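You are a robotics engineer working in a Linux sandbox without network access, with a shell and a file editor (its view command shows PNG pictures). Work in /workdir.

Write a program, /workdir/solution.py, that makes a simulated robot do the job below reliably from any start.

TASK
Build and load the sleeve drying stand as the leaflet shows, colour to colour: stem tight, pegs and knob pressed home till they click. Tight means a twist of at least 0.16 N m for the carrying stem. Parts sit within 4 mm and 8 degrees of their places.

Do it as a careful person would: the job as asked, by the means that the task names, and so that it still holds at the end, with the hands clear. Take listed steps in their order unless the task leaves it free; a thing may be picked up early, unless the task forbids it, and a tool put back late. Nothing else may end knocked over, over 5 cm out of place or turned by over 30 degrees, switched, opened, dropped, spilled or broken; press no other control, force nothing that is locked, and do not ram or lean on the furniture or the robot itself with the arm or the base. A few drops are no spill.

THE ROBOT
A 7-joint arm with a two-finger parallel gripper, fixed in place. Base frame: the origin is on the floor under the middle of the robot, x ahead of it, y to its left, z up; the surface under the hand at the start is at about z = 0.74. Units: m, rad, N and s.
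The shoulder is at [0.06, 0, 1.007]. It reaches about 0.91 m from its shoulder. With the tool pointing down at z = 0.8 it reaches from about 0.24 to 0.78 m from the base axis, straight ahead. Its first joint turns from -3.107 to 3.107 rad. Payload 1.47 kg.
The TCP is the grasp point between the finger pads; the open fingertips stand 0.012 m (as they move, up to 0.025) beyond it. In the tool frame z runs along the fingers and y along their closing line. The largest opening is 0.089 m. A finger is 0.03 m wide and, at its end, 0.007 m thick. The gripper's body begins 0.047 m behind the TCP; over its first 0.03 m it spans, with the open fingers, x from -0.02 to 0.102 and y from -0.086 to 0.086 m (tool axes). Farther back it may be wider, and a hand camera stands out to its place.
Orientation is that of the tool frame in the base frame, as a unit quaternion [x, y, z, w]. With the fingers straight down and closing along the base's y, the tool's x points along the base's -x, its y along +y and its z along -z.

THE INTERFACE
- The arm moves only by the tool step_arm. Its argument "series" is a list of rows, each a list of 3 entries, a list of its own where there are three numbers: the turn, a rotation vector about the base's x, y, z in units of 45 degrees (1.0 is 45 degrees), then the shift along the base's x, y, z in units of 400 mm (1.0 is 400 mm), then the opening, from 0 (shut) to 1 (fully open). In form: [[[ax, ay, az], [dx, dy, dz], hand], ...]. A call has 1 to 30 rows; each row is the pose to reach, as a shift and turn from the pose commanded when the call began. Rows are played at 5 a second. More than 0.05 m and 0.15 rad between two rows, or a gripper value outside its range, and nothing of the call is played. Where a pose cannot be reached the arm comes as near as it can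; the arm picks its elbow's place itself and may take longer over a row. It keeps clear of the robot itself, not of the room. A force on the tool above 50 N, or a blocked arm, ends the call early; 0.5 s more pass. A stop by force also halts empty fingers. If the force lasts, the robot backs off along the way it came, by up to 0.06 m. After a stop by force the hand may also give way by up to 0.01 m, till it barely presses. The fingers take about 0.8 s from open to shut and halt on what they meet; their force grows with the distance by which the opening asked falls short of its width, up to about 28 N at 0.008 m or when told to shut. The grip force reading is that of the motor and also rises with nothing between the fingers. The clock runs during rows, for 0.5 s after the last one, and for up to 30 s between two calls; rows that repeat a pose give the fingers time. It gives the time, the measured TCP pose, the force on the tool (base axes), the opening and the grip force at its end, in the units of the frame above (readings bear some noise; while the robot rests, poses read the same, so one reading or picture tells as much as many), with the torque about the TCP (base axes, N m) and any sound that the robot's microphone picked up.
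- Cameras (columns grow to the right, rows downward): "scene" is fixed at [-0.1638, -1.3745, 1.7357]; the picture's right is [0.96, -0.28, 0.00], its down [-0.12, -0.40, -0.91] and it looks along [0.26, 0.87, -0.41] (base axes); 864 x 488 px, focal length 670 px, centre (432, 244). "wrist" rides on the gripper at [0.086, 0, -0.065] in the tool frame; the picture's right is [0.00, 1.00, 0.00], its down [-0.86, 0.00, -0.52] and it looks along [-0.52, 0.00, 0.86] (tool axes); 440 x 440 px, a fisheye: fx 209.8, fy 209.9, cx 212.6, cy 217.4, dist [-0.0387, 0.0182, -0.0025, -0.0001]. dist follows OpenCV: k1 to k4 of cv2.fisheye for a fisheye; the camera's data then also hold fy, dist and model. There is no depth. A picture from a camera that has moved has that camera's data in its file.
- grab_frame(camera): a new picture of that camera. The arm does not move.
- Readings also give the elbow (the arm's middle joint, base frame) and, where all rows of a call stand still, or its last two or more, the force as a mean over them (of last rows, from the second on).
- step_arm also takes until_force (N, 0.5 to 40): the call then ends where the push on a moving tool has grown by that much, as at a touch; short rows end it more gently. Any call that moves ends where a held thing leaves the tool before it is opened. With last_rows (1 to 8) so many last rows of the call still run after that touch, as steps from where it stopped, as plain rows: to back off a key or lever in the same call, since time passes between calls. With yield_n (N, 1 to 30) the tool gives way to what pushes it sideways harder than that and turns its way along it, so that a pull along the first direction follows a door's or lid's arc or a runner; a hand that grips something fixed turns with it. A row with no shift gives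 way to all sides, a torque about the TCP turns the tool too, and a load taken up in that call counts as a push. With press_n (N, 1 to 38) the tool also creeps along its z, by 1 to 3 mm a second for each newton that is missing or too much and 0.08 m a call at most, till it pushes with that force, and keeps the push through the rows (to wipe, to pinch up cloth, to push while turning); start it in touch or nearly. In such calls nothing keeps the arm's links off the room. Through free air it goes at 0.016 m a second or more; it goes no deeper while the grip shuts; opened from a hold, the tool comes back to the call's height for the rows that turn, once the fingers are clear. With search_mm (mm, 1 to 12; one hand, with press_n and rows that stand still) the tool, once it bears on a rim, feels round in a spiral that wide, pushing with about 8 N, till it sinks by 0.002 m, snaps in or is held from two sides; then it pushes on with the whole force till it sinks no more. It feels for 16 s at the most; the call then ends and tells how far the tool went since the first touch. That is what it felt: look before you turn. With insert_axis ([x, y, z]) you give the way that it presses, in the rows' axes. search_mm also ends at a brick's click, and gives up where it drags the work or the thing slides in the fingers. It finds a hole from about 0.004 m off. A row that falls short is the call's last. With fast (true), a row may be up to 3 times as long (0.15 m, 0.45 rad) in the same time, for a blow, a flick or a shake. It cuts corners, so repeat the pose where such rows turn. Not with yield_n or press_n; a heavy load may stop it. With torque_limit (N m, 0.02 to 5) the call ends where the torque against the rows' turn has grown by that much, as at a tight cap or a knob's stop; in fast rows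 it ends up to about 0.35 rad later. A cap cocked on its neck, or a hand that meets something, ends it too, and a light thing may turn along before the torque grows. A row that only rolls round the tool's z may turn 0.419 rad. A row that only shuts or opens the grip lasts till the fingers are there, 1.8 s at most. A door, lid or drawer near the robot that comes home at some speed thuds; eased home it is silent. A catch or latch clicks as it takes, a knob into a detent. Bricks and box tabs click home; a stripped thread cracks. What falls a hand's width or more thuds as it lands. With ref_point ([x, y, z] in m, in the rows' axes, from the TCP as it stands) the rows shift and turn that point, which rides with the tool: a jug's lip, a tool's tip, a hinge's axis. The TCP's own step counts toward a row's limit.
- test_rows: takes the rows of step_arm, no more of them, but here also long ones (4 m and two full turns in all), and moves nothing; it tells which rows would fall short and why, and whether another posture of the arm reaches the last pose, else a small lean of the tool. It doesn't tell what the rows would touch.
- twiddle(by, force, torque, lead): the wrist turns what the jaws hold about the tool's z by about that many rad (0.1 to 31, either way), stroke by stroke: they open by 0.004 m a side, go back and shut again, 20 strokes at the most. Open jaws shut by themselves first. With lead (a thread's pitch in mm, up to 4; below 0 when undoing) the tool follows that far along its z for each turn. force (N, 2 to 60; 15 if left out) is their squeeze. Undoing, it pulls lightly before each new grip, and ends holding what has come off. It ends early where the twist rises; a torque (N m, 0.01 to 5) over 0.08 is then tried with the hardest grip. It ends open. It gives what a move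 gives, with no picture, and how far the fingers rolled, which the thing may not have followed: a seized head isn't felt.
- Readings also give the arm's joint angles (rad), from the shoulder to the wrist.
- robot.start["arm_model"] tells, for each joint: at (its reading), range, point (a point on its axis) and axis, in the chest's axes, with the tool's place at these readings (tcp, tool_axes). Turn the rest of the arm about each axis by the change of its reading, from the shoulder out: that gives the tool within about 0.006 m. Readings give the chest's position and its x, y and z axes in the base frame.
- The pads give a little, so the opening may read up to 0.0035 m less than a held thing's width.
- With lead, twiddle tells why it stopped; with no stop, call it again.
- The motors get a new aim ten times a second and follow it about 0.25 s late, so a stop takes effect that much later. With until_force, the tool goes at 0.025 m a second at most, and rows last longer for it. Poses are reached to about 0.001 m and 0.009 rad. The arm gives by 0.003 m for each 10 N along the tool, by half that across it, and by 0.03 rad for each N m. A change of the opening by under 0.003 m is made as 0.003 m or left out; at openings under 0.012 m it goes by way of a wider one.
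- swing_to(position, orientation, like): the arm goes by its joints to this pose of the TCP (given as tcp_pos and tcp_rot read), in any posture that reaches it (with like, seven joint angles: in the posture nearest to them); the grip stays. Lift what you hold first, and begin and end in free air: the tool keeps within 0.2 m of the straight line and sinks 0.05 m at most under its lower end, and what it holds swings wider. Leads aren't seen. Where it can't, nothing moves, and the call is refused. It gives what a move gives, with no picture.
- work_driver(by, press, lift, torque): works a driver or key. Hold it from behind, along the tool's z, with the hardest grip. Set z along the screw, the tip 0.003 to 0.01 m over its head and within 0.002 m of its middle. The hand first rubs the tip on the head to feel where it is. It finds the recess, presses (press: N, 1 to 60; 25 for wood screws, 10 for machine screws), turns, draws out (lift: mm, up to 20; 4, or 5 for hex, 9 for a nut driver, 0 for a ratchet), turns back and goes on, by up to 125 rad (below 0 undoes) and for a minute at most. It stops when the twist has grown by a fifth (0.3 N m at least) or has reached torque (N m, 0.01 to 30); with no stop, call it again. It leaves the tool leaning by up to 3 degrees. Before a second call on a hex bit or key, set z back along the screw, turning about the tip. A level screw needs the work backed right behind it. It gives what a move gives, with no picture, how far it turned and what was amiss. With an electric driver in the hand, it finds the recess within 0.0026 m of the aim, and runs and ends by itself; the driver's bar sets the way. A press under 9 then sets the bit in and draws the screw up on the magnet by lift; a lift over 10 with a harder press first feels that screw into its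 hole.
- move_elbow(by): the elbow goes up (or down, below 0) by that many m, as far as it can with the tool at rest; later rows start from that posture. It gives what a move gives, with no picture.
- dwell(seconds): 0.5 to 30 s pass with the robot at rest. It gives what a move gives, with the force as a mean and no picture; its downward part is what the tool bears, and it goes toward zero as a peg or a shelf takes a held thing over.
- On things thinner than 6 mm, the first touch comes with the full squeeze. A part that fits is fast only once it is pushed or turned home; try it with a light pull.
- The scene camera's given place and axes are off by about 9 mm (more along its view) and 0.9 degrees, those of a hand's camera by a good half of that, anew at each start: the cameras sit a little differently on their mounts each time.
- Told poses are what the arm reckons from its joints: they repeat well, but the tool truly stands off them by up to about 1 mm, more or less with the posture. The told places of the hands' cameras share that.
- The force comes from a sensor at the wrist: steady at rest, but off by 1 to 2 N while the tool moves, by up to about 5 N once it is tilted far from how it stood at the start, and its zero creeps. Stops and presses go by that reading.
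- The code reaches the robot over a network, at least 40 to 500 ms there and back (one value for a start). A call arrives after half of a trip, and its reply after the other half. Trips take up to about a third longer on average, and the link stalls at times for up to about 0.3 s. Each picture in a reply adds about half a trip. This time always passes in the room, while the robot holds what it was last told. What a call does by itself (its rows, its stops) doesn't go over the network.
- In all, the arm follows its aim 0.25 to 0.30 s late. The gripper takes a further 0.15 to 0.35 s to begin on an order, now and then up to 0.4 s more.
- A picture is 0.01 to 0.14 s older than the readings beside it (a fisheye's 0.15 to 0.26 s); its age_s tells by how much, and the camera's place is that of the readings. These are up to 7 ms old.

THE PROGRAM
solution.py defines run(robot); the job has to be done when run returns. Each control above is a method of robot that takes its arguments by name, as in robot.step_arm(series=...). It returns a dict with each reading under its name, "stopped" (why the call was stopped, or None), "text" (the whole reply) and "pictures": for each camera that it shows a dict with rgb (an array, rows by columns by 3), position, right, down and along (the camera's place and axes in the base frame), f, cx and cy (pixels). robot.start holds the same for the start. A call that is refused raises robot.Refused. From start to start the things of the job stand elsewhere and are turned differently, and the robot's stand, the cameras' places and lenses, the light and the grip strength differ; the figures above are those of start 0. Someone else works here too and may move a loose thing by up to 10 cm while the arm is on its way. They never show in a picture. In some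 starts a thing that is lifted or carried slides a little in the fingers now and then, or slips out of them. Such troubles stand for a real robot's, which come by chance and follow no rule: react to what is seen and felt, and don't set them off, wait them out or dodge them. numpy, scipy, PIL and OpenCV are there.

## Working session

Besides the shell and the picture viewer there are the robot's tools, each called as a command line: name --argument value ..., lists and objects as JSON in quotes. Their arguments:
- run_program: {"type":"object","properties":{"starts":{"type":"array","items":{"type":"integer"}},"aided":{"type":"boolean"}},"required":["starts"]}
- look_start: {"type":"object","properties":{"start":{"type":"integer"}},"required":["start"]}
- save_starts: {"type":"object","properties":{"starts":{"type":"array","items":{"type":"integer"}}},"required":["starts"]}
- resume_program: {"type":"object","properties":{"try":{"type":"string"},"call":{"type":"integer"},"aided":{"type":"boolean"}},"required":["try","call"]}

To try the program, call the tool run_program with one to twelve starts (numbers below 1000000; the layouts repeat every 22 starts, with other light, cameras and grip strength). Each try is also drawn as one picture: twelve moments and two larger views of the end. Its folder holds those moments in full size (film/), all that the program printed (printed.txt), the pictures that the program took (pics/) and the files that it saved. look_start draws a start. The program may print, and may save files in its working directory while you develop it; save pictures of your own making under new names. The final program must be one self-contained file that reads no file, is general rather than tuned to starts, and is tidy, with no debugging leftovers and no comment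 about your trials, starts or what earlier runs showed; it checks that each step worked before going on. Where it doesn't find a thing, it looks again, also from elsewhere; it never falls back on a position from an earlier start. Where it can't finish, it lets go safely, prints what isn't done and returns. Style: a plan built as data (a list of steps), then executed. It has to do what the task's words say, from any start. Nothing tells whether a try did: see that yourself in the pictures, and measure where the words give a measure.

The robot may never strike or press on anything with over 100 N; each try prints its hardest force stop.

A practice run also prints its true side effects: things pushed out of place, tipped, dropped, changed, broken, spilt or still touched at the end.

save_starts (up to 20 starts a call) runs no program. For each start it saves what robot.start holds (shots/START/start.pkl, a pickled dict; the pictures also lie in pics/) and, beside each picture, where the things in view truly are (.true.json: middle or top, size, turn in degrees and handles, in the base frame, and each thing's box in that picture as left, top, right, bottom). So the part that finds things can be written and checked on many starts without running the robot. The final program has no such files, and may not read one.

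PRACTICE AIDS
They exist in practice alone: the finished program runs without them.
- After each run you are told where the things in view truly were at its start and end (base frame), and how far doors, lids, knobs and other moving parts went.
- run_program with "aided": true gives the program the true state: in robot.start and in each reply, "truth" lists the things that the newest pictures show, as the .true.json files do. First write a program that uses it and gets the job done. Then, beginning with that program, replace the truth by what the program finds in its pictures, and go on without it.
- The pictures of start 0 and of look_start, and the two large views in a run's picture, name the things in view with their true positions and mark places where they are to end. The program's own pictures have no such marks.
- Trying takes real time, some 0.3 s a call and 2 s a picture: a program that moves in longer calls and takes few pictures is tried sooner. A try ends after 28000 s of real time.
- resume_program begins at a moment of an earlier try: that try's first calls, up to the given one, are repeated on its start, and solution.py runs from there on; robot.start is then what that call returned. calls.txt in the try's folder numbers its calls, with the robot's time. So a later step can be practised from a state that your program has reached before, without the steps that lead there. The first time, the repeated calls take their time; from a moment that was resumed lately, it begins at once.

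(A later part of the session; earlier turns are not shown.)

```bash
cd /workdir; cat src/d_shapes.py
```

```text
# ------------------------------------------------------------------------------- shapes

def turned_edges(profile, x=0, y=0):
    """Edges of a turned shape, from (radius, height) corners in mm, counted up the outside.

    Each row is a point, the normals of the two faces that meet there, and whether the edge
    shows as a crease; otherwise it shows only as an outline.
    """
    corners = np.array(profile, float)
    runs = unit(np.diff(corners, axis=0))
    rows = []
    for (radius, height), before, after in zip(corners[1:], runs, runs[1:]):
        if before[0] * after[1] > before[1] * after[0]:
            out = circle(int(12 + radius))
            faces = [out * run[1] - Z * run[0] for run in (before, after)]
            rows.append(np.c_[(out * radius + [x, y, height]) * MM, faces[0], faces[1], np.ones(len(out))])
    return np.vstack(rows)


def square_edges(half_x, half_y, heights, outward=1, spacing=8):
    """Edges of a rectangular wall, in the same form; heights holds (height, up or down)."""
    rows = []
    for (height, facing), side, (out, run) in product(heights, (1, -1), ((X, Y), (Y, X))):
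        half = np.array([half_x, half_y, 0])
        points = side * out * half + np.outer(steps(4 - run @ half, run @ half - 4, spacing), run) + Z * height
        rows.append(np.c_[points * MM, np.tile(np.r_[side * outward * out, facing * Z, 1], (len(points), 1))])
    return np.vstack(rows)


def outline_only(edges):
    return edges * np.r_[np.ones(9), 0]


@dataclass(eq=False)
class Shape:
    """What the camera and the hand need to know of a thing. Its origin is the middle of its base."""
    solids: list
    edges: np.ndarray
    drums: tuple = ()       # (radius, from, to) in mm of the round walls on its axis

    def at(self, frame):
        return [solid.at(frame) for solid in self.solids]

    def skin(self, spacing=6 * MM):
        return np.vstack([solid.skin(spacing) for solid in self.solids])

    @property
    def middle(self):
        return Z * max((top for _, _, top in self.drums), default=0) * MM / 2

    @property
    def radius(self):
        return max(self.drums)[0] * MM

    def facing(self, eye):
        """Points on the edges that face an eye at this place, and the edges' directions."""
        points, first, second, crease = np.split(self.edges, [3, 6, 9], axis=1)
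        fronts = sum((((eye - points) * face).sum(1) > 0).astype(int) for face in (first, second))
        shown = (fronts == 1) | ((fronts == 2) & (crease[:, 0] > 0))
        found = [(points[shown], unit(np.cross(first, second))[shown])]
        for (radius, low, high), side in product(self.drums, (1, -1)):
            if high - low > 8 and norm(eye[:2]) > radius * MM:
                bearing = np.arctan2(eye[1], eye[0]) + side * np.arccos(radius * MM / norm(eye[:2]))
                line = (np.outer(steps(low + 3, high - 3, 5), Z) + spin(Z, bearing)[:3, 0] * radius) * MM
                found.append((line, np.tile(Z, (len(line), 1))))
        return map(np.vstack, zip(*found))


def turned_shape(profile, drums):
    return Shape([drum(*measures) for measures in drums], turned_edges(profile), drums)


SOCKETS = [(36, 58), (36, -58), (-36, 58), (-36, -58)]
PLATE_HOLES = [(7, x, y) for x, y in SOCKETS] + [(4.5, x, y) for x in (-44, -22, 22, 44) for y in (-26, 26)]
SPIGOTS = [(75, -170), (10, -290), (-60, -180), (-100, -300), (115, -340)]

BOARD = Shape(
    [box((-170, 170), (-400, 400), (-9, 0))] + [drum(*size, *at) for at in SPIGOTS for size in ((20, 0, 3), (6, 3, 15))],
    square_edges(170, 400, [(0, 1)], spacing=20))
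FOOT = Shape(
    [box((-72, 72), (-100, 100), (0, 16)), drum(4, 16, 54)] + [drum(11.5, 16, 22, *at) for at in SOCKETS],
    np.vstack([square_edges(72, 100, [(16, 1), (0, -1)]), square_edges(69, 97, [(16, 1)], outward=-1)]
              + [turned_edges([(11.5, 9), (11.5, 22), (6.3, 22), (6.3, 9)], *at) for at in SOCKETS]))
PLATE = Shape(
    [box((-56, 56), (-84, 84), (0, 4)), drum(14, 4, 20)],
    np.vstack([outline_only(square_edges(56, 84, [(4, 1), (0, -1)])),
               turned_edges([(14, 4), (14, 20), (5, 20), (5, 4)])]
              + [outline_only(turned_edges([(r + 1, 4), (r, 4), (r, 0), (r + 1, 0)], x, y))
                 for r, x, y in PLATE_HOLES]),
    ((14, 4, 20),))
STEM = turned_shape([(0, 0), (9, 0), (9, 75), (13.3, 75), (13.3, 99), (4, 99), (4, 110), (0, 110)],
                    ((9, 0, 75), (13.3, 75, 99), (4, 99, 110)))
KNOB = turned_shape([(0, 0), (10.5, 0), (10.5, 16), (18, 16), (18, 25.6), (13, 31), (0, 31)],
                    ((10.5, 0, 16), (18, 16, 25.6), (13.5, 25.6, 31)))
PEG = turned_shape([(0, 0), (6, 0), (6, 115), (0, 115)], ((6, 0, 115),))
COLLAR = turned_shape([(7, 5), (7, 0), (19, 0), (19, 10), (7, 10), (7, 5)], ((19, 0, 10),))
SLEEVE = turned_shape([(7.2, 9), (7.2, 0), (17.8, 0), (20, 2.2), (20, 97.8), (17.8, 100), (7.2, 100), (7.2, 9)],
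                      ((20, 0, 100),))


# ------------------------------------------------------------------------------- measuring

def in_sight(view, points, solids, grow):
    seen = read(view.free, view.project(points)) > 0.9
    for solid in solids:
        seen &= ~solid.hides(view.eye, points, grow)
    return seen


def edge_hits(view, shape, frame, blockers, reach):
    """Looks across the shape's edges for those in the picture.

    Gives the edge points in the shape's frame, the pixels found, the edges' normals in the
    picture, and for which points an edge was found.
    """
    local, runs = shape.facing(apply(inv(frame), view.eye[None])[0])
    points = apply(frame, local)
    seen = in_sight(view, points, shape.at(frame), -0.8 * MM) & in_sight(view, points, blockers, -0.5 * MM)
    local, points, runs = local[seen], points[seen], runs[seen] @ frame[:3, :3].T
    pixels = view.project(points)
    along = unit(view.project(points + 0.1 * MM * runs) - pixels)
    normals = along[:, ::-1] * [1, -1]
    offsets = np.arange(-reach - 1, reach + 1.01, 0.5)
    across = pixels[:, None] + offsets[:, None] * normals[:, None]
    colours = np.sqrt(sum(read(view.rgb, across + k * along[:, None]) for k in (-1, 0, 1)) / 3 + 4)
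    change = norm(colours[:, 2:] - colours[:, :-2], axis=2)
    left, centre, right = change[:, :-2], change[:, 1:-1], change[:, 2:]
    peaks = (centre >= left) & (centre > right) & (centre > 0.3)
    merit = peaks * np.sqrt(centre) * np.exp(-0.5 * (offsets[2:-2] / reach) ** 2)
    best = (np.arange(len(merit)), merit.argmax(1))
    fraction = (left - right)[best] / np.minimum((left + right - 2 * centre)[best], -1e-9) / 4
    return local, pixels + (offsets[2:-2][best[1]] + fraction)[:, None] * normals, normals, peaks[best]


def fit(views, shape, frame, leeway, blockers=(), reaches=(4, 3, 2, 1.5, 1.5), axes=None):
    """Moves the shape till its edges lie on those in the pictures.

    Leeway is how far it may well be off, in mm and degrees along and round the axes of the given
    frame. A turned shape's girth is left a little free, since it tells the distance badly.
    Returns the frame, the share of the edges in sight that agree, and their number.
    """
    leeway = np.multiply(leeway, [MM] * 3 + [DEG] * 3)
    axes = pose(apply(frame, shape.middle[None])[0]) if axes is None else axes
    girth = 0.4 * MM / shape.radius * np.array([1, 1, 0]) * (shape is not PLATE) if shape.drums else 0 * Z

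    def moved(values):
        return axes @ pose(values[..., :3] * leeway[:3], values[..., 3:6] * leeway[3:]) @ inv(axes) @ frame

    values, trials = np.zeros(7), np.vstack([np.zeros(7), 1e-3 * np.eye(7)])
    for reach in reaches:
        misses, total = [], 0
        for view in views:
            local, pixels, normals, found = edge_hits(view, shape, moved(values), blockers, reach)
            points = apply(moved(values + trials), local * (1 + (values + trials)[:, 6:, None] * girth))
            misses.append(((view.project(points) - pixels) * normals).sum(2)[:, found])
            total += len(found)
        misses = np.hstack(misses)
        rates, change = (misses[1:] - misses[0]) / 1e-3, np.zeros(7)
        for _ in range(5):
            left = misses[0] + change @ rates
            weights = 1 / (1 + (left / (0.25 * reach)) ** 2) / (0.3 ** 2 * (1 + total / len(views) / 30))
            change = -np.linalg.solve((rates * weights) @ rates.T + np.eye(7), (rates * weights) @ misses[0] + values)
        values = values + change
    return moved(values), (np.abs(misses[0] + change @ rates) < 0.8).sum() / (total + 3), total


def nearest(views, point, count):
    """The closest views that have the point in their free field."""
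    seeing = [view for view in views
              if read(view.free, view.project(point[None]))[0] > 0.9 and norm(view.eye - point) < 0.6]
    return sorted(seeing, key=lambda view: norm(view.eye - point))[:count]


def silhouette(shape, frames, eye):
    """For each pose, points on the shape's outline, the ways out from them, and which lie on either side."""
    if shape is PLATE:
        rim = square_edges(56, 84, [(2, 1)], spacing=30)
        out = rim[:, 3:6] @ np.swapaxes(frames[:, :3, :3], 1, 2)
        return apply(frames, rim[:, :3]), out, np.c_[rim[:, 3] != 0, rim[:, 4] != 0]
    middles, axes = apply(frames, shape.middle[None]), axis_of(frames)[:, None]
    rings = np.array([(radius, z) for radius, *ends in shape.drums for z in ends])
    walls = [(radius, z) for radius, low, high in shape.drums for z in steps(low, high, 20)[1:-1]] * 2
    ways = np.vstack([circle(10), np.repeat([Y, -Y], len(walls) // 2, axis=0)])
    sight = unit(middles - eye)
    side = unit(np.cross(axes, sight))
    out = ways[:, :1] * np.cross(sight, side) + ways[:, 1:2] * side
    rise = (out * axes).sum(-1, keepdims=True)
    rims = rings[(np.sqrt(np.abs(1 - rise ** 2)) * rings[:, 0] + rise * rings[:, 1]).argmax(-1)] * MM
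    rims[:, 10:] = np.reshape(walls, (-1, 2)) * MM
    edge = place_of(frames)[:, None] + rims[..., :1] * unit(out - rise * axes) + rims[..., 1:] * axes
    return edge, out, np.c_[ways[:, 1] > -0.1, ways[:, 1] < 0.1]


def outline_score(views, shape, colour, frames, blockers=(), depth=3 * MM):
    """From 0 to 1 for each pose of a shape: its colour lies just inside the outline, and not outside."""
    total, weight = 0, 0
    for view in views:
        edge, out, sides = silhouette(shape, frames, view.eye)
        step = max(depth, 2.2 * norm(place_of(frames[0]) - view.eye) / view.focal[0])
        inside = edge - min(step, 0.7 * shape.radius) * out
        inner, outer = view.project(inside), view.project(edge + step * out)
        seen = np.minimum(read(view.free, inner), read(view.free, outer))
        for solid in blockers:
            seen *= ~solid.hides(view.eye, inside, 0)
        contrast = np.abs(np.log((read(view.rgb, inner) + 6) / (read(view.rgb, outer) + 6))).max(-1)
        differs = np.clip(contrast / 0.2 - 0.2, 0, 1)
        if colour not in GREYS:
            differs = np.maximum(0.5 * differs, 1 - read(view.likeness(colour), outer))
        halves = (seen * read(view.likeness(colour), inner) * differs) @ sides / (seen @ sides + 0.01)
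        total += np.sqrt(halves.prod(1)) * seen.mean(1)
        weight += seen.mean(1)
    return total / np.maximum(weight, 0.3 * len(views))


def frame_along(shape, middle, axis):
    return pose(middle, unit(np.cross(Z, axis) + 1e-9 * X) * angle_between(Z, axis)) @ pose(-shape.middle)


def climb(views, shape, colour, frame, blockers):
    """Improves a rough pose by random trials; returns its frame and outline score."""
    random = np.random.default_rng(0)
    count, size = 120, norm(shape.skin() - shape.middle, axis=1).max()
    frames = frame @ pose(shape.middle) @ spin(X, [0, np.pi * (shape is not PLATE)])
    for spread in np.array([14, 14, 10, 10, 7, 7, 5] * (shape is PLATE) + [6, 4, 3, 2, 1.3]) * MM:
        changes = pose(random.normal(0, spread * 0.7, (count, 3)), random.normal(0, spread / size, (count, 3)))
        frames = np.vstack([frames, frames[random.integers(len(frames), size=count)] @ changes])
        depth = max(min(3 * MM, 1 * MM + spread), 0.7 * spread)
        scores = outline_score(views, shape, colour, frames @ pose(-shape.middle), blockers, depth)
        frames = frames[np.argsort(-scores)[:8]]
    return frames[0] @ pose(-shape.middle), scores.max()


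def colour_votes(views, colour, cells):
    """For each cell of a grid, the share of the views that see this colour there."""
    votes, seen = np.zeros((2,) + cells.shape[:-1], np.float32)
    for view in views:
        hint = view.hint(colour)
        for k, layer in enumerate(cells):
            at = view.project(layer)
            weight = read(view.free, at) * (norm(layer - view.eye, axis=-1) < 0.55)
            votes[k] += weight * read(hint, at)
            seen[k] += weight
    return votes / (np.maximum(seen, 2) + 0.3)


def sightings(views, shape, colour, low, high, blockers):
    """Rough poses of a turned shape of this colour within a box, upright ones first."""
    random = np.random.default_rng(0)
    spacing = np.clip(0.3 * shape.radius, 4 * MM, 6 * MM)
    cells = grid(*(np.arange(a, b, spacing, dtype=np.float32) for a, b in zip(low, high)))
    votes = colour_votes(views, colour, cells)
    votes[votes > 0.2] *= clearance(blockers, cells[votes > 0.2]) > 0
    chance = (votes[votes > 0.2] - 0.2).astype(float) ** 2
    if not len(chance):
        return
    middles = cells[votes > 0.2][random.choice(len(chance), 50000, p=chance / chance.sum())]
    upright = np.arange(len(middles)) < 15000
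    axes = np.where(upright[:, None], Z, unit(random.normal(size=middles.shape) * [1, 1, 0.6]))
    side = unit(np.cross(axes, Z + 1e-3 * X))
    ways = np.array([side, np.cross(axes, side), -side, -np.cross(axes, side)])

    def vote(height, radius):
        points = middles + axes * (height * MM - shape.middle[2]) + ways * radius * MM
        return map_coordinates(votes, np.moveaxis((points - low) / spacing, -1, 0), order=1).mean(0)

    rings = [(radius, z) for radius, *ends in shape.drums for z in steps(*ends, 25)]
    merit = sum(vote(z, 0.5 * radius) - vote(z, radius + 9) for radius, z in rings) / len(rings)
    merit -= 0.2 * vote(2 * shape.middle[2] / MM + 12, 0)
    for left, count in ((merit * upright, 4), (merit * ~upright, 8)):
        for _ in range(count):
            best = left.argmax()
            if left[best] > 0.08:
                frame = frame_along(shape, middles[best], axes[best])
                left[clearance(shape.at(frame), middles) < 0.012] = 0
                yield frame
```

```bash
cd /workdir; cat src/e_world.py src/f_plan.py
```

```text
# ------------------------------------------------------------------------------- the things on the table

@dataclass(eq=False)
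class Kind:
    """A kind of part. Measures are in mm; seat, rest and entry are heights of its base over the foot's."""
    name: str
    shape: Shape
    width: float        # across the grip
    zone: tuple         # the stretch of its axis where it is gripped
    seat: float         # when it is home
    rest: float         # when it is put on, before it is screwed or pressed
    entry: float        # where it begins to engage
    slide: float = 0    # how far above its rest it may be let go
    either_end: bool = False


KINDS = {kind.name: kind for kind in (
    Kind("plate", PLATE, 28, (4, 20), seat=22, rest=22, entry=54),
    Kind("stem", STEM, 27, (75, 99), seat=42, rest=47, entry=54),
    Kind("knob", KNOB, 36, (16, 25.6), seat=142, rest=143, entry=152),
    Kind("peg", PEG, 12, (0, 115), seat=8, rest=9, entry=26, either_end=True),
    Kind("collar", COLLAR, 38, (0, 10), seat=26.5, rest=26.5, entry=123, slide=50, either_end=True),
    Kind("sleeve", SLEEVE, 40, (3, 97), seat=36.5, rest=36.5, entry=123, slide=35, either_end=True),
)}
MARK_COLOURS = ("yellow", "green", "pink", "blue")


@dataclass(eq=False)
class Part:
    kind: Kind
    colour: str
    frame: np.ndarray = None    # None while it is not known where it is
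    last_seen: np.ndarray = None
    sure: float = 0
    studied: bool = False       # measured from close by
    mounted: bool = False
    fast: bool = False          # clicked home or screwed tight
    turned: float = 0           # how far it has been screwed on

    @property
    def name(self):
        return f"{self.colour} {self.kind.name}" if self.colour in MARK_COLOURS else self.kind.name

    @property
    def shape(self):
        return self.kind.shape

    @property
    def middle(self):
        return apply(self.frame, self.shape.middle[None])[0]

    def lose(self):
        self.last_seen, self.frame, self.studied = self.middle, None, False


def in_fingers(part, view, expected, height_known):
    """The held part's frame as this view shows it.

    One view cannot tell a slide down from a slide sideways well. Unless a touch has told the
    part's height, it is taken to have slid mainly along the fingers.
    """
    axes, shape = view.tool @ pose(0.012 * Z), part.shape
    sway = 1 + 4 * np.sin(lean_of(axes))
    leeway = np.array([1, 0.5, 4, 0.3, sway, 0])
    if height_known:
        across = unit(axes[:3, 1] * [1, 1, 0])
        axes[:3, :3], leeway = np.c_[np.cross(across, Z), across, Z], np.array([3, 0.5, 0, 0.3, sway, 0])
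    if shape is PLATE:
        return fit([view], shape, expected, leeway + [0, 0, 0, 0, 0, 3], (), (8, 5, 3, 2, 1.5, 1.5), axes)[0]
    slides = grid(steps(-3, 3, 0.6), [0], steps(-3, 3, 0.4), [0], steps(-6, 6, 0.7), [0]).reshape(-1, 6)
    frames = axes @ pose((slides * leeway)[:, :3] * MM, (slides * leeway)[:, 3:] * DEG) @ inv(axes) @ expected
    rough = frames[(outline_score([view], shape, part.colour, frames) - 0.04 * norm(slides, axis=1)).argmax()]
    near, far = (fit([view], shape, frame, leeway, (), (5, 3, 2, 1.5, 1.5), axes) for frame in (expected, rough))
    frame, ends = (far if far[1] > near[1] + 0.08 else near)[0], np.outer([0, 2], shape.middle)
    if norm(view.project(apply(frame, ends)) - view.project(apply(expected, ends)), axis=1).max() > 2.2:
        return frame
    return fit([view], shape, expected, (0.6, 0.5, 0, 0.3, 0.3 * sway, 0), (), (2, 1.5, 1.5), axes)[0]


def find_leaflet(views, board):
    """Solids round the leaning leaflet: its plane is the one on which the views agree about the print."""
    random = np.random.default_rng(0)
    views = nearest(views, apply(board, np.array([[0.26, 0, 0.06]]))[0], 7)
    prints = []
    for view in views:
        light = (view.rgb * view.lens.balance).min(2)
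        paper = cv2.morphologyEx(light, cv2.MORPH_CLOSE, np.ones((45, 45)))
        prints.append(cv2.GaussianBlur(np.clip(1 - light / (paper + 1), 0, 0.6) * (paper > 140), (0, 0), 1))

    def planes(guesses):
        x, y, yaw, lean = guesses.T
        return board @ pose(np.c_[x, y, 0 * x - 0.009], np.outer(yaw, Z)) @ spin(Y, lean)

    sheet = grid([0], steps(-0.2, 0.2, 0.01), steps(0.01, 0.2, 0.01)).reshape(-1, 3)
    guesses = np.array([[0.24, 0, 0, 30 * DEG]])
    for turn in range(10):
        count = 150 if turn else 800
        changes = random.normal(size=(count, 4)) * [0.05, 0.08, 0.1, 0.05] * 0.7 ** turn
        guesses = np.vstack([guesses, guesses[random.integers(len(guesses), size=count)] + changes])
        guesses = guesses.clip([0.15, -0.13, -0.3, 22 * DEG], [0.38, 0.13, 0.3, 40 * DEG])
        pixels = [view.project(apply(planes(guesses), sheet)) for view in views]
        seen = np.array([read(view.free, at) for view, at in zip(views, pixels)])
        ink = np.array([read(image, at) for image, at in zip(prints, pixels)])
        seen /= seen.sum(0) + 0.5
        mean = (seen * ink).sum(0)
        guesses = guesses[np.argsort((2 * (seen * np.abs(ink - mean)).sum(0) - mean).mean(1))[:8]]
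    plane, across = planes(guesses)[0], np.arange(-0.34, 0.341, 0.005)
    colours, _ = colours_at(views, apply(plane, grid([0], across, steps(0.01, 0.2, 0.005))[0]))
    sides = np.sqrt(np.median(norm(colours[2:] - colours[:-2], axis=2).clip(0, 60), axis=1))
    plane = plane @ pose(Y * across[(sides[:-84] + sides[84:]).argmax() + 43])
    return [box((0, 90), (-215, 215), (0, 310)).at(plane)]


class World:
    """Where everything is believed to be."""

    def __init__(self):
        self.board = self.foot = None
        self.fixtures, self.clutter = [], []
        self.sockets = {}
        self.parts = [Part(KINDS[kind], colour) for kind, colours in (
            ("plate", ["dark"]), ("sleeve", MARK_COLOURS), ("collar", MARK_COLOURS), ("knob", ["red"]),
            ("peg", ["pale"] * 4), ("stem", ["steel"])) for colour in colours]

    def solids(self, *without):
        things = [part.shape.at(part.frame) for part in self.parts if part.frame is not None and part not in without]
        return sum(things, self.fixtures + ([] if self.foot is None else FOOT.at(self.foot)))

    def airspace(self):
        """What a swing keeps clear of: all that is known, and the height of an upright part anywhere."""
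        return self.solids() + [box((150, 1300), (-900, 900), (0, TABLE_Z / MM + (115 if self.fixtures else 160)))]

    def learn_fixtures(self, views, board):
        self.board = fit(views, BOARD, board, (15, 15, 0, 0, 0, 3), reaches=(12, 8, 4, 2, 1.5))[0]
        table = box((-600, 800), (-900, 900), (-100, -9))
        self.fixtures = [table.at(self.board)] + BOARD.at(self.board) + find_leaflet(views, self.board)
        self.clutter = [box((175, 600), (-600, 600), (-9, 62)).at(self.board)]

    def note_holders(self):
        """Pegs that stand, stand in holders."""
        self.fixtures += [drum(12, 0, 20).at(self.standing(part.middle)) for part in self.parts
                          if part.shape is PEG and part.frame is not None and abs(axis_of(part.frame)[2]) > 0.99]

    def note_obstacle(self, tool, width):
        """Remembers that the fingertips met something here."""
        self.fixtures += [tip.at(tool @ pose(0.01 * Z)) for tip in fingers(width)[:2]]

    def bench(self, spacing, height):
        """A level grid over the board and the table round it."""
        x, y, z = place_of(self.board)
        return grid(steps(x - 0.23, x + 0.33, spacing), steps(y - 0.55, y + 0.55, spacing), [z + height])[:, :, 0]

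    def find_foot(self, views):
        points = self.bench(0.004, 0.008)
        colours, seen = colours_at(views, points)
        on_board = self.fixtures[1].distance(points) < 0.01
        rough, _ = find_rectangle(points, (0.5 - likeness(colours, "wood")) * seen * on_board, (0.144, 0.2), 0.02)
        mounted = [part for part in self.parts if part.mounted]
        rough = nudged(rough, -0.008 * Z)
        cover = [solid for part in mounted for solid in part.shape.at(rough @ inv(self.foot) @ part.frame)]
        foot, agreement, _ = fit(nearest(views, place_of(rough), 8), FOOT, rough, (5, 5, 0.5, 0, 0, 3),
                                 cover, (6, 4, 3, 2, 1.5, 1.5))
        if agreement < 0.4:
            raise Trouble("the stand's foot was not found")
        for part in mounted:
            part.frame = foot @ inv(self.foot) @ part.frame
        self.foot = foot

    def read_marks(self, views):
        """Which socket belongs to which colour, by the marks on the foot's rim."""
        spots = np.array([[(np.sign(x) * 70.5, y + along, 16) for along in range(-12, 13, 3)] for x, y in SOCKETS])
        colours, _ = colours_at(nearest(views, place_of(self.foot), 6), apply(self.foot, spots * MM))
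        match = np.array([likeness(colours, colour).mean(1) for colour in MARK_COLOURS])
        order = max(permutations(range(4)), key=lambda order: match[range(4), order].sum())
        if np.sort(match[range(4), order])[1] < 0.3:
            raise Trouble("the colour marks on the foot could not be read")
        self.sockets = {colour: SOCKETS[k] for colour, k in zip(MARK_COLOURS, order)}

    def blockers(self, part, middle):
        """What may hide the part from the camera."""
        return [solid for solid in self.solids(part)[2:] if solid.distance(middle) < 0.15 and solid.half[2] > 1.6 * MM]

    def judge(self, part, views, frame, leeway, reaches=(3, 2, 1.5, 1.5)):
        """Fits the part from a rough pose; returns the frame, and from 0 to 1 how sure that is."""
        middle = apply(frame, part.shape.middle[None])[0]
        views, blockers = nearest(views, middle, 6), self.blockers(part, middle)
        if not views:
            return frame, 0
        frame, agreement, _ = fit(views, part.shape, frame, leeway, blockers, reaches)
        outline = outline_score(views, part.shape, part.colour, frame[None], blockers, 2.5 * MM)[0]
        if DEBUG: print('      agreement %.2f outline %.2f'%(agreement,outline))  # DEV
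        return frame, agreement if part.shape is PLATE else (agreement + 2 * outline) / 3

    def standing(self, middle):
        """A part's frame if it stood upright at that place, on the board or the table."""
        level = place_of(self.board)[2]
        on_board = self.fixtures[1].distance(np.r_[middle[:2], level]) < 1e-6
        return pose(np.r_[middle[:2], level - (0 if on_board else 0.009)])

    def poses_near(self, part, views, rough):
        """Fitted poses with their merits: left free, and standing if that is nearly as good."""
        middle = apply(rough, part.shape.middle[None])[0]
        seeing = nearest(views, middle, 6)
        if seeing:
            frame, score = climb(seeing, part.shape, part.colour, rough, self.blockers(part, middle))
            if score > 0.25:
                frame, sure = self.judge(part, views, frame, (3, 3, 3, 8, 8, 8), (4, 3, 2, 1.5, 1.5))
                yield frame, sure
                if part.shape is not PLATE:
                    stood = self.standing(apply(frame, part.shape.middle[None])[0])
                    frame, sure = self.judge(part, views, stood, (3, 3, 0.6, 0, 0, 0))
                    yield frame, sure + 0.03

    def plate_sightings(self, views):
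        for height in (0.004, 0.026, 0.05):
            points = self.bench(0.004, height)
            colours, seen = colours_at(views, points)
            yield find_rectangle(points, (likeness(colours, "dark") - 0.5) * seen, (0.112, 0.168), 0.015)[0]

    def plausible(self, part, frame):
        """Whether the part would rest on something there, and not lie within it."""
        others, skin = self.solids(part), part.shape.skin()
        return (clearance(others, apply(frame, skin)).min() < 0.45 * part.shape.radius + 1.5 * MM
                and (clearance(others, apply(frame, skin * [0.6, 0.6, 1])) < -1 * MM).mean() < 0.3)

    def search(self, part, views, around=None, reach=1.0, least=0.45):
        """Looks for the part in these views, within reach of a place if one is given."""
        corners = self.bench(2, 0)
        low, high = corners[0, 0] - 0.008 * Z, corners[-1, -1] + 0.14 * Z
        if around is not None:
            low, high = np.maximum(low, around - reach), np.minimum(high, around + reach)
        part.frame, best = None, least
        for rough in (self.plate_sightings(views) if part.shape is PLATE else
                      sightings(views, part.shape, part.colour, low, high, self.solids(part))):
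            for frame, sure in self.poses_near(part, views, rough):
                if DEBUG: print('   cand',part.name,apply(frame,part.shape.middle[None])[0].round(3),axis_of(frame).round(2),'%.2f'%sure,self.plausible(part, frame))  # DEV
                if sure > best and self.plausible(part, frame):
                    part.frame, best = frame, sure
            if best > 0.68:
                break
        part.sure, part.studied = best, reach < 0.1
        note('search', part.name, 'sure %.2f' % best, *([] if part.frame is None else [part.middle / MM, axis_of(part.frame), truth_of(part)])) if around is not None else 0  # DEV
        return part.frame is not None

    def notice_changes(self, views, *without):
        """Marks as lost the loose parts that these views should show and do not, and returns them."""
        gone = []
        for part in self.parts:
            if part.frame is None or part.mounted or part in without:
                continue
            blockers, skin = self.blockers(part, part.middle), apply(part.frame, part.shape.skin(0.015))
            clear = [view for view in nearest(views, part.middle, 6) if norm(view.eye - part.middle) < 0.36
                     and in_sight(view, skin, blockers, 2 * MM).mean() > 0.7]
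            if clear and self.judge(part, clear, part.frame, (1, 1, 1, 1, 1, 1), (2, 1.5))[1] < 0.33:
                note("  gone?", part.name, truth_of(part))  # DEV
                part.lose()
                gone.append(part)
        return gone

    def seat_in_view(self, view, seat):
        """The correction that takes a seat to where this view shows it; None if the foot is not there."""
        cover = [solid for part in self.parts if part.frame is not None for solid in part.shape.at(part.frame)]
        foot, agreement, count = fit([view], FOOT, self.foot, (1, 1, 0, 0, 0, 0.3), cover, (3, 2, 1.5, 1.5))
        if count > 40 and agreement < 0.25:
            return None
        correction, shift = foot @ inv(self.foot), np.zeros(3)
        note("  foot", "%.2f %d" % (agreement, count), (place_of(correction @ seat) - place_of(seat)) / MM)  # DEV
        for part in self.parts:
            if part.mounted and part.shape in (PEG, STEM) and norm((place_of(part.frame) - place_of(seat))[:2]) < 0.01:
                expected, top = correction @ part.frame, 2 * part.shape.middle[None]
                frame, agreement, count = fit([view], part.shape, expected, (0, 0, 0, 0.5, 0.5, 0),
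                                              self.blockers(part, part.middle), (3, 2, 1.5, 1.5), pose(place_of(expected)))
                note("  post", "%.2f %d" % (agreement, count), (apply(frame, top) - apply(expected, top))[0] / MM)  # DEV
                if agreement > 0.4 and count > 15:
                    shift = (apply(frame, top) - apply(expected, top))[0]
        return pose(shift) @ correction

    def plate_in_view(self, views, correction=np.eye(4)):
        """The mounted plate's frame; it may have turned round the stud."""
        plate = self.parts[0]
        frames = correction @ plate.frame @ spin(Z, steps(-90, 90, 1) * DEG)
        blockers = self.blockers(plate, plate.middle)
        scores = outline_score(views, PLATE, plate.colour, frames, blockers, 2 * MM)
        rough = frames[(scores + 0.08 * (np.arange(181) == 90)).argmax()]
        return fit(views, PLATE, rough, (0.7, 0.7, 0, 0, 0, 2), blockers)[0]

    def free_spot(self, part):
        """A place on the board with room round it, well within the arm's reach."""
        spots = apply(self.board, grid(steps(-0.12, 0.12, 0.02), steps(-0.33, 0.33, 0.02), [0]).reshape(-1, 3))
        room = np.min([solid.distance(spots + 0.01 * Z) for solid in self.solids(part)[2:]], 0)
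        merit = np.minimum(room, 0.11) - 0.25 * np.abs(norm(spots[:, :2], axis=1) - 0.48)
        return spots[merit.argmax()]
# ------------------------------------------------------------------------------- planning

STAND_OFF = 0.055       # from a grip back to where the camera checks it
HOVER = 0.025           # between a held part and its entry while the camera checks both
BEARINGS = spin(Z, np.arange(24) * 15 * DEG)


def lean_cost(lean):
    return (lean / (30 * DEG)) ** 1.5


def grips(kind):
    """Tool poses in the part's frame, by lean, height and depth, and the length that the pads hold."""
    low, high = kind.zone
    heights = steps(low + 14, high - 14, 18) if high - low > 30 else [(low + high) / 2]
    depths = [14, 12, 10, 8, 6, 5, 4, 3.5, 3, 2.5, 2, 1, 0, -2, -4, -6, -8]
    lean, height, depth = np.moveaxis(grid(np.arange(-12, 12) * 15 * DEG, heights, depths), -1, 0)
    back = depth * MM - fingertip(kind.width * MM)
    tools = pose(height[..., None] * Z * MM) @ spin(Y, lean) @ POINTING_DOWN @ pose(back[..., None] * Z)
    line = apply(inv(tools), np.outer(np.arange(low + 0.25, high, 0.5), Z) * MM)
    behind_tip = fingertip(kind.width * MM) - line[..., 2]
    on_pad = (np.abs(line[..., 0]) < 14.5 * MM) & (behind_tip > 0.5 * MM) & (behind_tip < 36 * MM)
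    return tools.reshape(-1, len(depths), 4, 4), on_pad.sum(-1).reshape(-1, len(depths)) * 0.5


def equivalents(kind, frame):
    """The poses in which a part sits as well as in this one."""
    frames = frame @ (BEARINGS[::12] if kind.shape is PLATE else BEARINGS)
    if kind.either_end:
        return np.vstack([frames, frames @ pose(2 * kind.shape.middle, np.pi * X)])
    return frames


@dataclass
class Goal:
    """Where a part is to be let go: its frames there, from how high it comes down, how far it may slide."""
    frames: np.ndarray
    approach: float
    slide: float = 0


class Planner:
    """Chooses grips and ways that the arm can reach and that keep clear of the world."""

    def __init__(self, arm, world):
        self.arm, self.world, self.kinematics = arm, world, arm.kinematics

    def gaps(self, tools, width, solids, load=()):
        points, keep = hand_skin(round(width, 3))
        points = np.vstack([points, np.reshape(load, (-1, 3))])
        return (clearance(solids, apply(tools, points)) - np.pad(keep, (0, len(points) - len(keep)))).min(-1)

    def rate(self, tools, width, solids, ways):
        """The cost of working at each tool pose, with the straight ways to and from it; inf if ruled out."""
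        costs = np.full(len(tools), np.inf)
        joints, able = self.kinematics.solve(tools)
        for way in ways:
            further, reached = self.kinematics.solve(pose(way) @ tools, joints)
            able &= reached & (np.abs(further - joints).max(1) < 0.7)
        ground, things = solids[:2], solids[2:]
        points, keep = hand_skin(round(width, 3))
        able &= self.gaps(tools, width, ground) > 0.7 * MM
        able &= clearance(self.world.clutter, apply(tools, points[keep > 3 * MM])).min(1) > 0
        able &= self.kinematics.arm_clearance(solids, joints) > 0
        if able.any():
            passed = [pose(share * way) @ tools for way in ways for share in (0.3, 0.65, 1)]
            gap = np.min([self.gaps(poses[able], width, things) for poses in [tools] + passed], 0)
            joints = joints[able]
            strain = (np.maximum(np.abs(joints[:, 6]) - 2.2, 0) + 2 * np.maximum(0.9 - joints[:, 3], 0)
                      + 0.05 * np.abs(joints - self.arm.joints).max(1))
            costs[able] = np.where(gap > 1.5 * MM, 4 * np.maximum(1 - gap / 0.014, 0) ** 2 + strain, np.inf)
        return costs

    def placing(self, part, grip, goal):
        """The best (cost, part frame, height over it to let go at) for a part held in this grip."""
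        frames = goal.frames[lean_of(goal.frames @ grip) < 95 * DEG]
        best, solids = (np.inf, None, 0), self.world.solids(part)
        for gap in steps(0, goal.slide, 0.012):
            if len(frames) and gap / 0.04 < best[0]:
                tools = pose(gap * Z) @ frames @ grip
                costs = self.rate(tools, (part.kind.width + 8) * MM, solids, [(goal.approach - gap) * Z])
                costs += lean_cost(lean_of(tools)) + gap / 0.04
                if costs.min() < best[0]:
                    best = (costs.min(), frames[costs.argmin()], gap)
        return best

    def picking(self, part, goal, margin):
        """The best (cost, grip) from which the part can be brought to the goal, fingers open by the margin."""
        kind, solids = part.kind, self.world.solids(part)
        width = kind.width * MM + 2 * margin
        options, held = grips(kind)
        options = BEARINGS[:, None, None] @ options
        tips = np.vstack([tip.skin(0.016) for w in (kind.width * MM, width) for tip in fingers(w)[:2]])
        tips = tips[tips[:, 2] > fingertip(width) - 1 * MM]
        held = np.minimum(held, 26) * (self.gaps(options[0], width, kind.shape.solids) > 0.5 * MM)
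        bearing, row = np.nonzero(lean_of(part.frame @ options[:, :, 0]) < 68 * DEG)
        options, held = options[bearing, row], held[row]
        held = held * (clearance(solids[:2], apply(part.frame @ options, tips)).min(-1) > 1.2 * MM)
        options, held = options[np.arange(len(held)), held.argmax(1)], held.max(1)
        options, held = options[held >= 4], held[held >= 4]
        wanted = min(kind.zone[1] - kind.zone[0], 26)
        place_lean = lean_cost(np.arccos((-axis_of(options) @ goal.frames[:, 2, :3].T).max(1).clip(-1, 1)))
        own = lean_cost(lean_of(part.frame @ options)) + 3 * (1 - held / wanted) ** 2
        order = np.argsort(own + place_lean)
        best, placed = (np.inf, None), {}
        for chunk in np.array_split(order, len(order) // 48 + 1):
            if not len(chunk) or (own + place_lean)[chunk[0]] > best[0]:
                break
            tools = part.frame @ options[chunk]
            costs = own[chunk] + self.rate(tools, width, solids, [-STAND_OFF * axis_of(tools), 0.04 * Z])
            for k in np.argsort(costs):
                if costs[k] + place_lean[chunk[k]] < best[0]:
                    grip = options[chunk[k]]
                    key = chunk[k] if kind.shape is PLATE else tuple(grip[2].round(4))
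                    if key not in placed:
                        placed[key] = self.placing(part, grip, goal)[0]
                    best = min(best, (costs[k] + placed[key], grip), key=lambda pair: pair[0])
        return best

    def resting_goals(self, part):
        """Where a part may be set down: standing, or else lying."""
        spot, shape = self.world.free_spot(part), part.shape
        if shape is not PEG:
            yield Goal(equivalents(part.kind, pose(spot)), HOVER)
        if shape not in (PLATE, COLLAR):
            lying = pose(spot + shape.radius * Z) @ BEARINGS[::6] @ spin(Y, 90 * DEG) @ pose(-shape.middle)
            yield Goal(np.vstack(lying[:, None] @ BEARINGS), HOVER)

    def from_above(self, point, width, *without):
        """The best upright tool pose with the fingertips at this point."""
        tools = pose(point + fingertip(width) * Z) @ BEARINGS @ POINTING_DOWN
        costs = self.rate(tools, width + 0.008, self.world.solids(*without), [0.04 * Z])
        if np.isinf(costs.min()):
            raise Trouble("the hand cannot get there from above")
        return tools[costs.argmin()]

    def viewpoint(self, target, bearing, slant, distance, load):
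        """A reachable pose in free air, near the one asked for, from which to see the target."""
        turn, back, pull = grid(np.array([0, 25, -25]) * DEG, [0, 0.04, 0.08, 0.14], steps(0, 0.24, 0.03)).reshape(-1, 3).T
        tools = viewpoints(target, bearing + turn, slant + 0 * turn, distance + back)
        tools = pose(pull[:, None] * self.inward(tools)) @ tools
        able = self.kinematics.solve(tools)[1] & (self.gaps(tools, self.arm.width, self.world.airspace(), load) > 0.025)
        costs = np.where(able, 0.2 * np.abs(turn) + back + pull, np.inf)
        return tools[costs.argmin()] if able.any() else None

    def inward(self, tools):
        return unit((self.kinematics.shoulder - place_of(tools)) * [1, 1, 0])

    def way_up(self, tool, joints, load, extra):
        """Poses that lead from this one straight up into free air, and the joint angles there."""
        tools = pose(np.outer(np.arange(0, 0.4, 0.01), Z)) @ tool
        free = self.gaps(tools, self.arm.width, self.world.airspace(), load) > 0.02
        tools = tools[:free.argmax() + extra + 1]
        solved, reached = self.kinematics.solve(tools, np.tile(joints, (len(tools), 1)))
        if reached[-1]:
            return [tools[-1]], solved[-1]
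        drawn_in = pose(np.outer(steps(0.02, 0.2, 0.02), self.inward(tool))) @ tools[-1]
        solved, able = self.kinematics.solve(drawn_in, np.tile(joints, (len(drawn_in), 1)))
        if not able.any():
            raise Trouble("the arm cannot rise far enough there")
        return [tools[max(reached.argmin() - 1, 0)], drawn_in[able.argmax()]], solved[able.argmax()]

    def route(self, goal, load):
        """Straight moves up, the joint angles of a swing through free air, and straight moves down."""
        joints, reached = self.kinematics.solve(goal[None])
        if not reached[0]:
            raise Trouble("the place is out of reach")
        solids = self.world.airspace()
        for extra in (0, 2, 5, 9, 14):
            up, first = self.way_up(self.arm.tool, self.arm.joints, load, extra)
            down, last = self.way_up(goal, joints[0], load, extra)
            between = np.linspace(first, last, 30)
            if (self.gaps(self.kinematics.forward(between)[0], self.arm.width, solids, load).min() > 0.012
                    and self.kinematics.arm_clearance(solids, between).min() > 0):
                return up, last, down[::-1] + [goal]
        raise Trouble("no free way was found")
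```

```bash
cd /workdir; head -300 src/g_job.py
```

```text
# ------------------------------------------------------------------------------- the job

@dataclass(frozen=True)
class Step:
    kind: str
    socket: str = None      # the colour of the foot's mark where the part goes; None for the middle
    fastening: str = None

    def __str__(self):
        return self.kind + (f" at the {self.socket} mark" if self.socket else "")


# The leaflet's stages in their order. Within a stage the order is free.
PLAN = [
    [Step("plate")],
    [Step("stem", fastening="screw")],
    [Step("knob", fastening="press")],
    [Step("peg", colour, "press") for colour in MARK_COLOURS],
    [Step("collar", colour) for colour in MARK_COLOURS],
    [Step("sleeve", colour) for colour in MARK_COLOURS],
]

# Views of the whole bench: the place looked at, from the board's middle; bearing and slant in degrees.
SURVEY = [(0.06, 0.1, 150, 45), (0.06, 0.32, 130, 35), (-0.04, 0.32, 60, 20), (-0.04, 0.1, 70, 40),
          (0.06, -0.1, 30, 10), (-0.04, -0.3, 60, 35), (0.06, -0.36, 130, 20), (0.06, -0.32, 220, 35),
          (-0.04, -0.36, 300, 20), (0.12, -0.08, 220, 35), (-0.04, 0.0, 320, 15), (-0.04, 0.32, 280, 35),
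          (0.06, 0.32, 175, 15)]
# Tries at putting a part on: the aim's offset along the tool's x, and the width of the search, in mm.
TRIES = [(0, 0), (0, 4), (-1.5, 5), (1.5, 6), (-3, 0), (3, 0)]
STEM_TORQUE = 0.25


class Worker:
    """Moves about, looks, and handles loose parts."""

    def __init__(self, robot):
        self.arm, self.world, self.lens = Arm(robot), World(), Lens()
        self.planner = Planner(self.arm, self.world)
        self.held = self.in_hand = None     # the part in the fingers, and its frame in the tool's

    # ---- moving

    @property
    def load(self):
        return () if self.held is None else apply(self.in_hand, self.held.shape.skin(0.009))

    @property
    def held_frame(self):
        return self.arm.tool @ self.in_hand

    def check_hold(self):
        part = self.held
        if part and (self.arm.width < 0.6 * min(part.kind.width, 20) * MM
                     or "left the tool" in str(self.arm.reading["stopped"])):
            self.held, part.frame = None, self.held_frame
            part.lose()
            self.arm.stand(5)
            raise Trouble(f"the {part.name} left the fingers")

    def unhindered(self, stopped):
        self.check_hold()
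        if stopped:
            raise Trouble(f"a move was stopped: {stopped}")

    def move(self, goal, tolerance=2 * MM):
        for _ in range(3):
            if max(norm(place_of(goal) - place_of(self.arm.tool)), 0.05 * norm(turn_between(self.arm.tool, goal))) > tolerance:
                self.unhindered(self.arm.move(goal))

    def feel(self, shift, force, stride=0.004):
        touched = self.arm.feel(shift, force, stride)
        self.check_hold()
        return touched

    def travel(self, goal):
        tool = self.arm.tool
        if norm((place_of(goal) - place_of(tool))[:2]) < 0.008 and norm(turn_between(tool, goal)) < 6 * DEG:
            return self.move(goal, 3 * MM)
        up, joints, down = self.planner.route(goal, self.load)
        for tool in up:
            self.move(tool, 6 * MM)
        self.unhindered(self.arm.swing(down[0], joints))
        for tool in down[1:]:
            self.move(tool, 3 * MM)

    # ---- looking

    def look(self):
        picture = self.arm.picture()
        self.check_hold()
        return self.view_of(picture)

    def view_of(self, picture, hide_load=True):
        load = self.held.shape.at(self.in_hand) if self.held and hide_load else []
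        return View(picture, self.lens, self.arm.tool, self.arm.width, load)

    def look_from(self, stations, distance):
        """Views from (target, bearing, slant) stations, as far as they can be reached."""
        views = []
        for target, bearing, slant in stations:
            tool = self.planner.viewpoint(target, bearing * DEG, slant * DEG, distance, self.load)
            if tool is not None:
                self.travel(tool)
                views.append(self.look())
        return views

    def survey(self, board):
        return self.look_from([(place_of(board) + [x, y, 0], bearing, slant) for x, y, bearing, slant in SURVEY], 0.32)

    def look_around(self, spot, distance, turn=0):
        spot = np.r_[spot[:2], min(spot[2], place_of(self.world.board)[2] + 0.05)]
        return self.look_from([(spot, bearing + turn, 30) for bearing in (130, 40, -60, -130)], distance)

    def learn_the_bench(self):
        world = self.world
        views = [self.view_of(self.arm.robot.start["pictures"]["wrist"])]
        board, score = find_board(views)
        if score < 0.42:
            views += self.look_from([(np.array([0.5, y, TABLE_Z]), 180 - 200 * y, 20) for y in (0.3, -0.2)], 0.42)
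            board, score = find_board(views)
        views = self.survey(board)
        board, score = find_board(views)
        if score < 0.4:
            raise Trouble("the work board was not found")
        world.learn_fixtures(views, calibrate(views, board))
        world.find_foot(views)
        world.read_marks(views)
        for part in world.parts:
            world.search(part, views)
        world.note_holders()
        note("bench", place_of(world.foot) / MM, [(p.name, round(float(p.sure), 2)) for p in world.parts if p.sure < 0.65])  # DEV

    def find(self, part):
        """Looks for a part where it was last seen, and then all over the bench."""
        world = self.world
        self.arm.set_opening(FULL_OPENING)
        for turn in (0, 45):
            spot = part.last_seen
            if spot is not None:
                views = self.look_around(spot, 0.3, turn)
                world.notice_changes(views)
                if world.search(part, views, spot, 0.24) and self.study(part):
                    return
            views = self.survey(nudged(world.board, turn * MM * X))
            world.notice_changes(views)
            if world.search(part, views) and self.study(part):
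                return
            part.last_seen = spot
        part.last_seen = None
        raise Trouble(f"the {part.name} was not found")

    def study(self, part):
        """Measures a part from close by; tells whether it is really there."""
        spot = part.last_seen = part.middle
        return self.world.search(part, self.look_around(spot, 0.2, 20), spot, 0.08, least=0.5)

    def find_the_lost(self):
        for part in self.world.parts * 2:
            if part.frame is None and part.last_seen is not None:
                self.find(part)

    def locate(self, part):
        """Makes sure of a part's pose, unless it was plainly seen standing."""
        if part.frame is not None and not part.studied:
            if part.sure < 0.6 or axis_of(part.frame)[2] < (0.999 if part.shape is PLATE else 0.99999):
                self.study(part)
        if part.frame is None:
            self.find(part)

    # ---- handling

    def try_pick(self, part, goal):
        """Picks the part up in a grip that suits the goal; tells whether there is such a grip."""
        for margin in (6 * MM, 3.5 * MM):
            cost, grip = self.planner.picking(part, goal, margin)
            if np.isfinite(cost):
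                note("grip", part.name, "cost %.1f" % cost, "margin", margin, "leans", lean_of(part.frame @ grip) / DEG, lean_of(grip) / DEG)  # DEV
                self.pick(part, grip, margin)
                return True
        return False

    def pick(self, part, grip, margin):
        arm, world, before = self.arm, self.world, part.frame
        arm.set_opening(part.kind.width * MM + 2 * margin)
        self.travel(before @ grip @ pose(-STAND_OFF * Z))
        view, tilt = self.look(), 0.3 if axis_of(before)[2] > 0.99999 else 1
        frame, sure = world.judge(part, [view], before, (1.5, 1.5, 0.3, tilt, tilt, 2), (5, 3, 2, 1.5, 1.5))
        note("pick", part.name, "sure %.2f" % sure, (place_of(frame) - place_of(before)) / MM)  # DEV
        if sure < 0.6 * part.sure or norm(place_of(frame) - place_of(before)) > 4 * MM:
            part.lose()
            raise Trouble(f"the {part.name} is not where it was")
        part.frame, tool = frame, frame @ grip
        if any(norm(other.last_seen - part.middle) < 0.2 for other in world.notice_changes([view], part)):
            raise Trouble(f"something near the {part.name} has moved")
        self.move(tool @ pose(-STAND_OFF * Z), 1.5 * MM)
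        if self.feel(place_of(tool) - place_of(arm.tool), 4) and norm(place_of(tool) - place_of(arm.tool)) > 3 * MM:
            note("  met", (place_of(arm.tool) - place_of(tool)) / MM, arm.reading["stopped"][:40])  # DEV
            part.lose()
            self.move(tool @ pose(-STAND_OFF * Z))
            raise Trouble(f"the fingers met something on the way to the {part.name}")
        self.move(tool, 0.9 * MM)
        arm.set_opening(0)
        note("  held %.1f" % (arm.width / MM), (place_of(arm.tool) - place_of(tool)) / MM, arm.reading["contact_force"])  # DEV
        if abs(arm.width / MM - part.kind.width + 1) > 4:
            part.lose()
            self.let_go()
            raise Trouble(f"the fingers did not close on the {part.name} as expected")
        self.held, self.in_hand = part, centred(part, inv(arm.tool) @ frame)
        part.frame = part.last_seen = None

    def let_go(self):
        """Opens the fingers a little and draws the hand up."""
        if self.held:
            self.held.frame, self.held = self.held_frame, None
        self.arm.set_opening(self.arm.width + 9 * MM)
        self.move(nudged(self.arm.tool, STAND_OFF * Z), 5 * MM)

    def set_down(self):
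        """Sets the held part down on a free spot; failing that, on whatever is under it."""
        part = self.held
        for goal in self.planner.resting_goals(part):
            cost, frame, _ = self.planner.placing(part, inv(self.in_hand), goal)
            if np.isfinite(cost):
                self.travel(nudged(frame, HOVER * Z) @ inv(self.in_hand))
                break
        for _ in range(4):
            if self.feel(-0.1 * Z, 3):
                break
        self.let_go()
        part.lose()
        note("set down", part.name, part.last_seen / MM)  # DEV

    def move_aside(self, part):
        """Carries a part to a free spot; tells whether it could be taken hold of."""
        self.locate(part)
        if any(self.try_pick(part, goal) for goal in self.planner.resting_goals(part)):
            self.set_down()
            return True
        return False

    def make_room(self, part):
        """Moves aside the nearest loose part that may be in the hand's way."""
        others = [other for other in self.world.parts if other is not part and other.frame is not None
                  and not other.mounted and norm((other.middle - part.middle)[:2]) < 0.13]
        return any(self.move_aside(other) for other in sorted(others, key=lambda other: norm(other.middle - part.middle)))

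    def fetch(self, part, goal):
        """Takes hold of the part for the goal, turning it over or freeing it first if need be."""
        for _ in range(4):
            if self.try_pick(part, goal):
                return
            if not (self.move_aside(part) or self.make_room(part)):
                break
            self.find_the_lost()
        raise Trouble(f"no way was found to take hold of the {part.name}")


def centred(part, frame):
    """A part's frame in the tool's, with its axis brought midway between the pads."""
    middle = apply(frame, part.shape.middle[None])[0]
    flat = unit(axis_of(frame) * [1, 0, 1])
    turn = unit(np.cross(axis_of(frame), flat)) * angle_between(axis_of(frame), flat)
    return pose(middle * [1, 0, 1], turn) @ pose(-middle) @ frame


class Job(Worker):
    """Puts the parts on the stand."""

    def __init__(self, robot):
        super().__init__(robot)
        self.placed = {}        # the part that sits at each step's seat

    def seat(self, step, height=None):
        height = KINDS[step.kind].seat if height is None else height
        return self.world.foot @ pose(np.r_[self.world.sockets.get(step.socket, (0, 0)), height] * MM)

    def goal(self, step):
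        kind = KINDS[step.kind]
        return Goal(equivalents(kind, self.seat(step, kind.rest)), (kind.entry - kind.rest) * MM + HOVER, kind.slide * MM)

    def lower_end(self, part, frame):
        return min(apply(frame, np.outer([0, 2], part.shape.middle)), key=lambda end: end[2])

    def off_seat(self, step, part, frame):
        """How far the part is from its seat: sideways, in height, and in tilt."""
        middle = apply(frame, part.shape.middle[None])[0] - place_of(self.seat(step)) - part.shape.middle
        upright = abs(axis_of(frame)[2]) if part.kind.either_end else axis_of(frame)[2]
        return norm(middle[:2]), middle[2], np.arccos(min(upright, 1))

    def on_seat(self, step, part, frame, rise=3 * MM):
        sideways, height, tilt = self.off_seat(step, part, frame)
        return sideways < 3.8 * MM and -3 * MM < height < rise and tilt < 6 * DEG

    # ---- putting on

    def aim(self, step, height_known):
        """Brings the held part over its seat and looks at both.

        Returns its frame at rest there, how far over that it is let go, and the place where it enters.
        """
```

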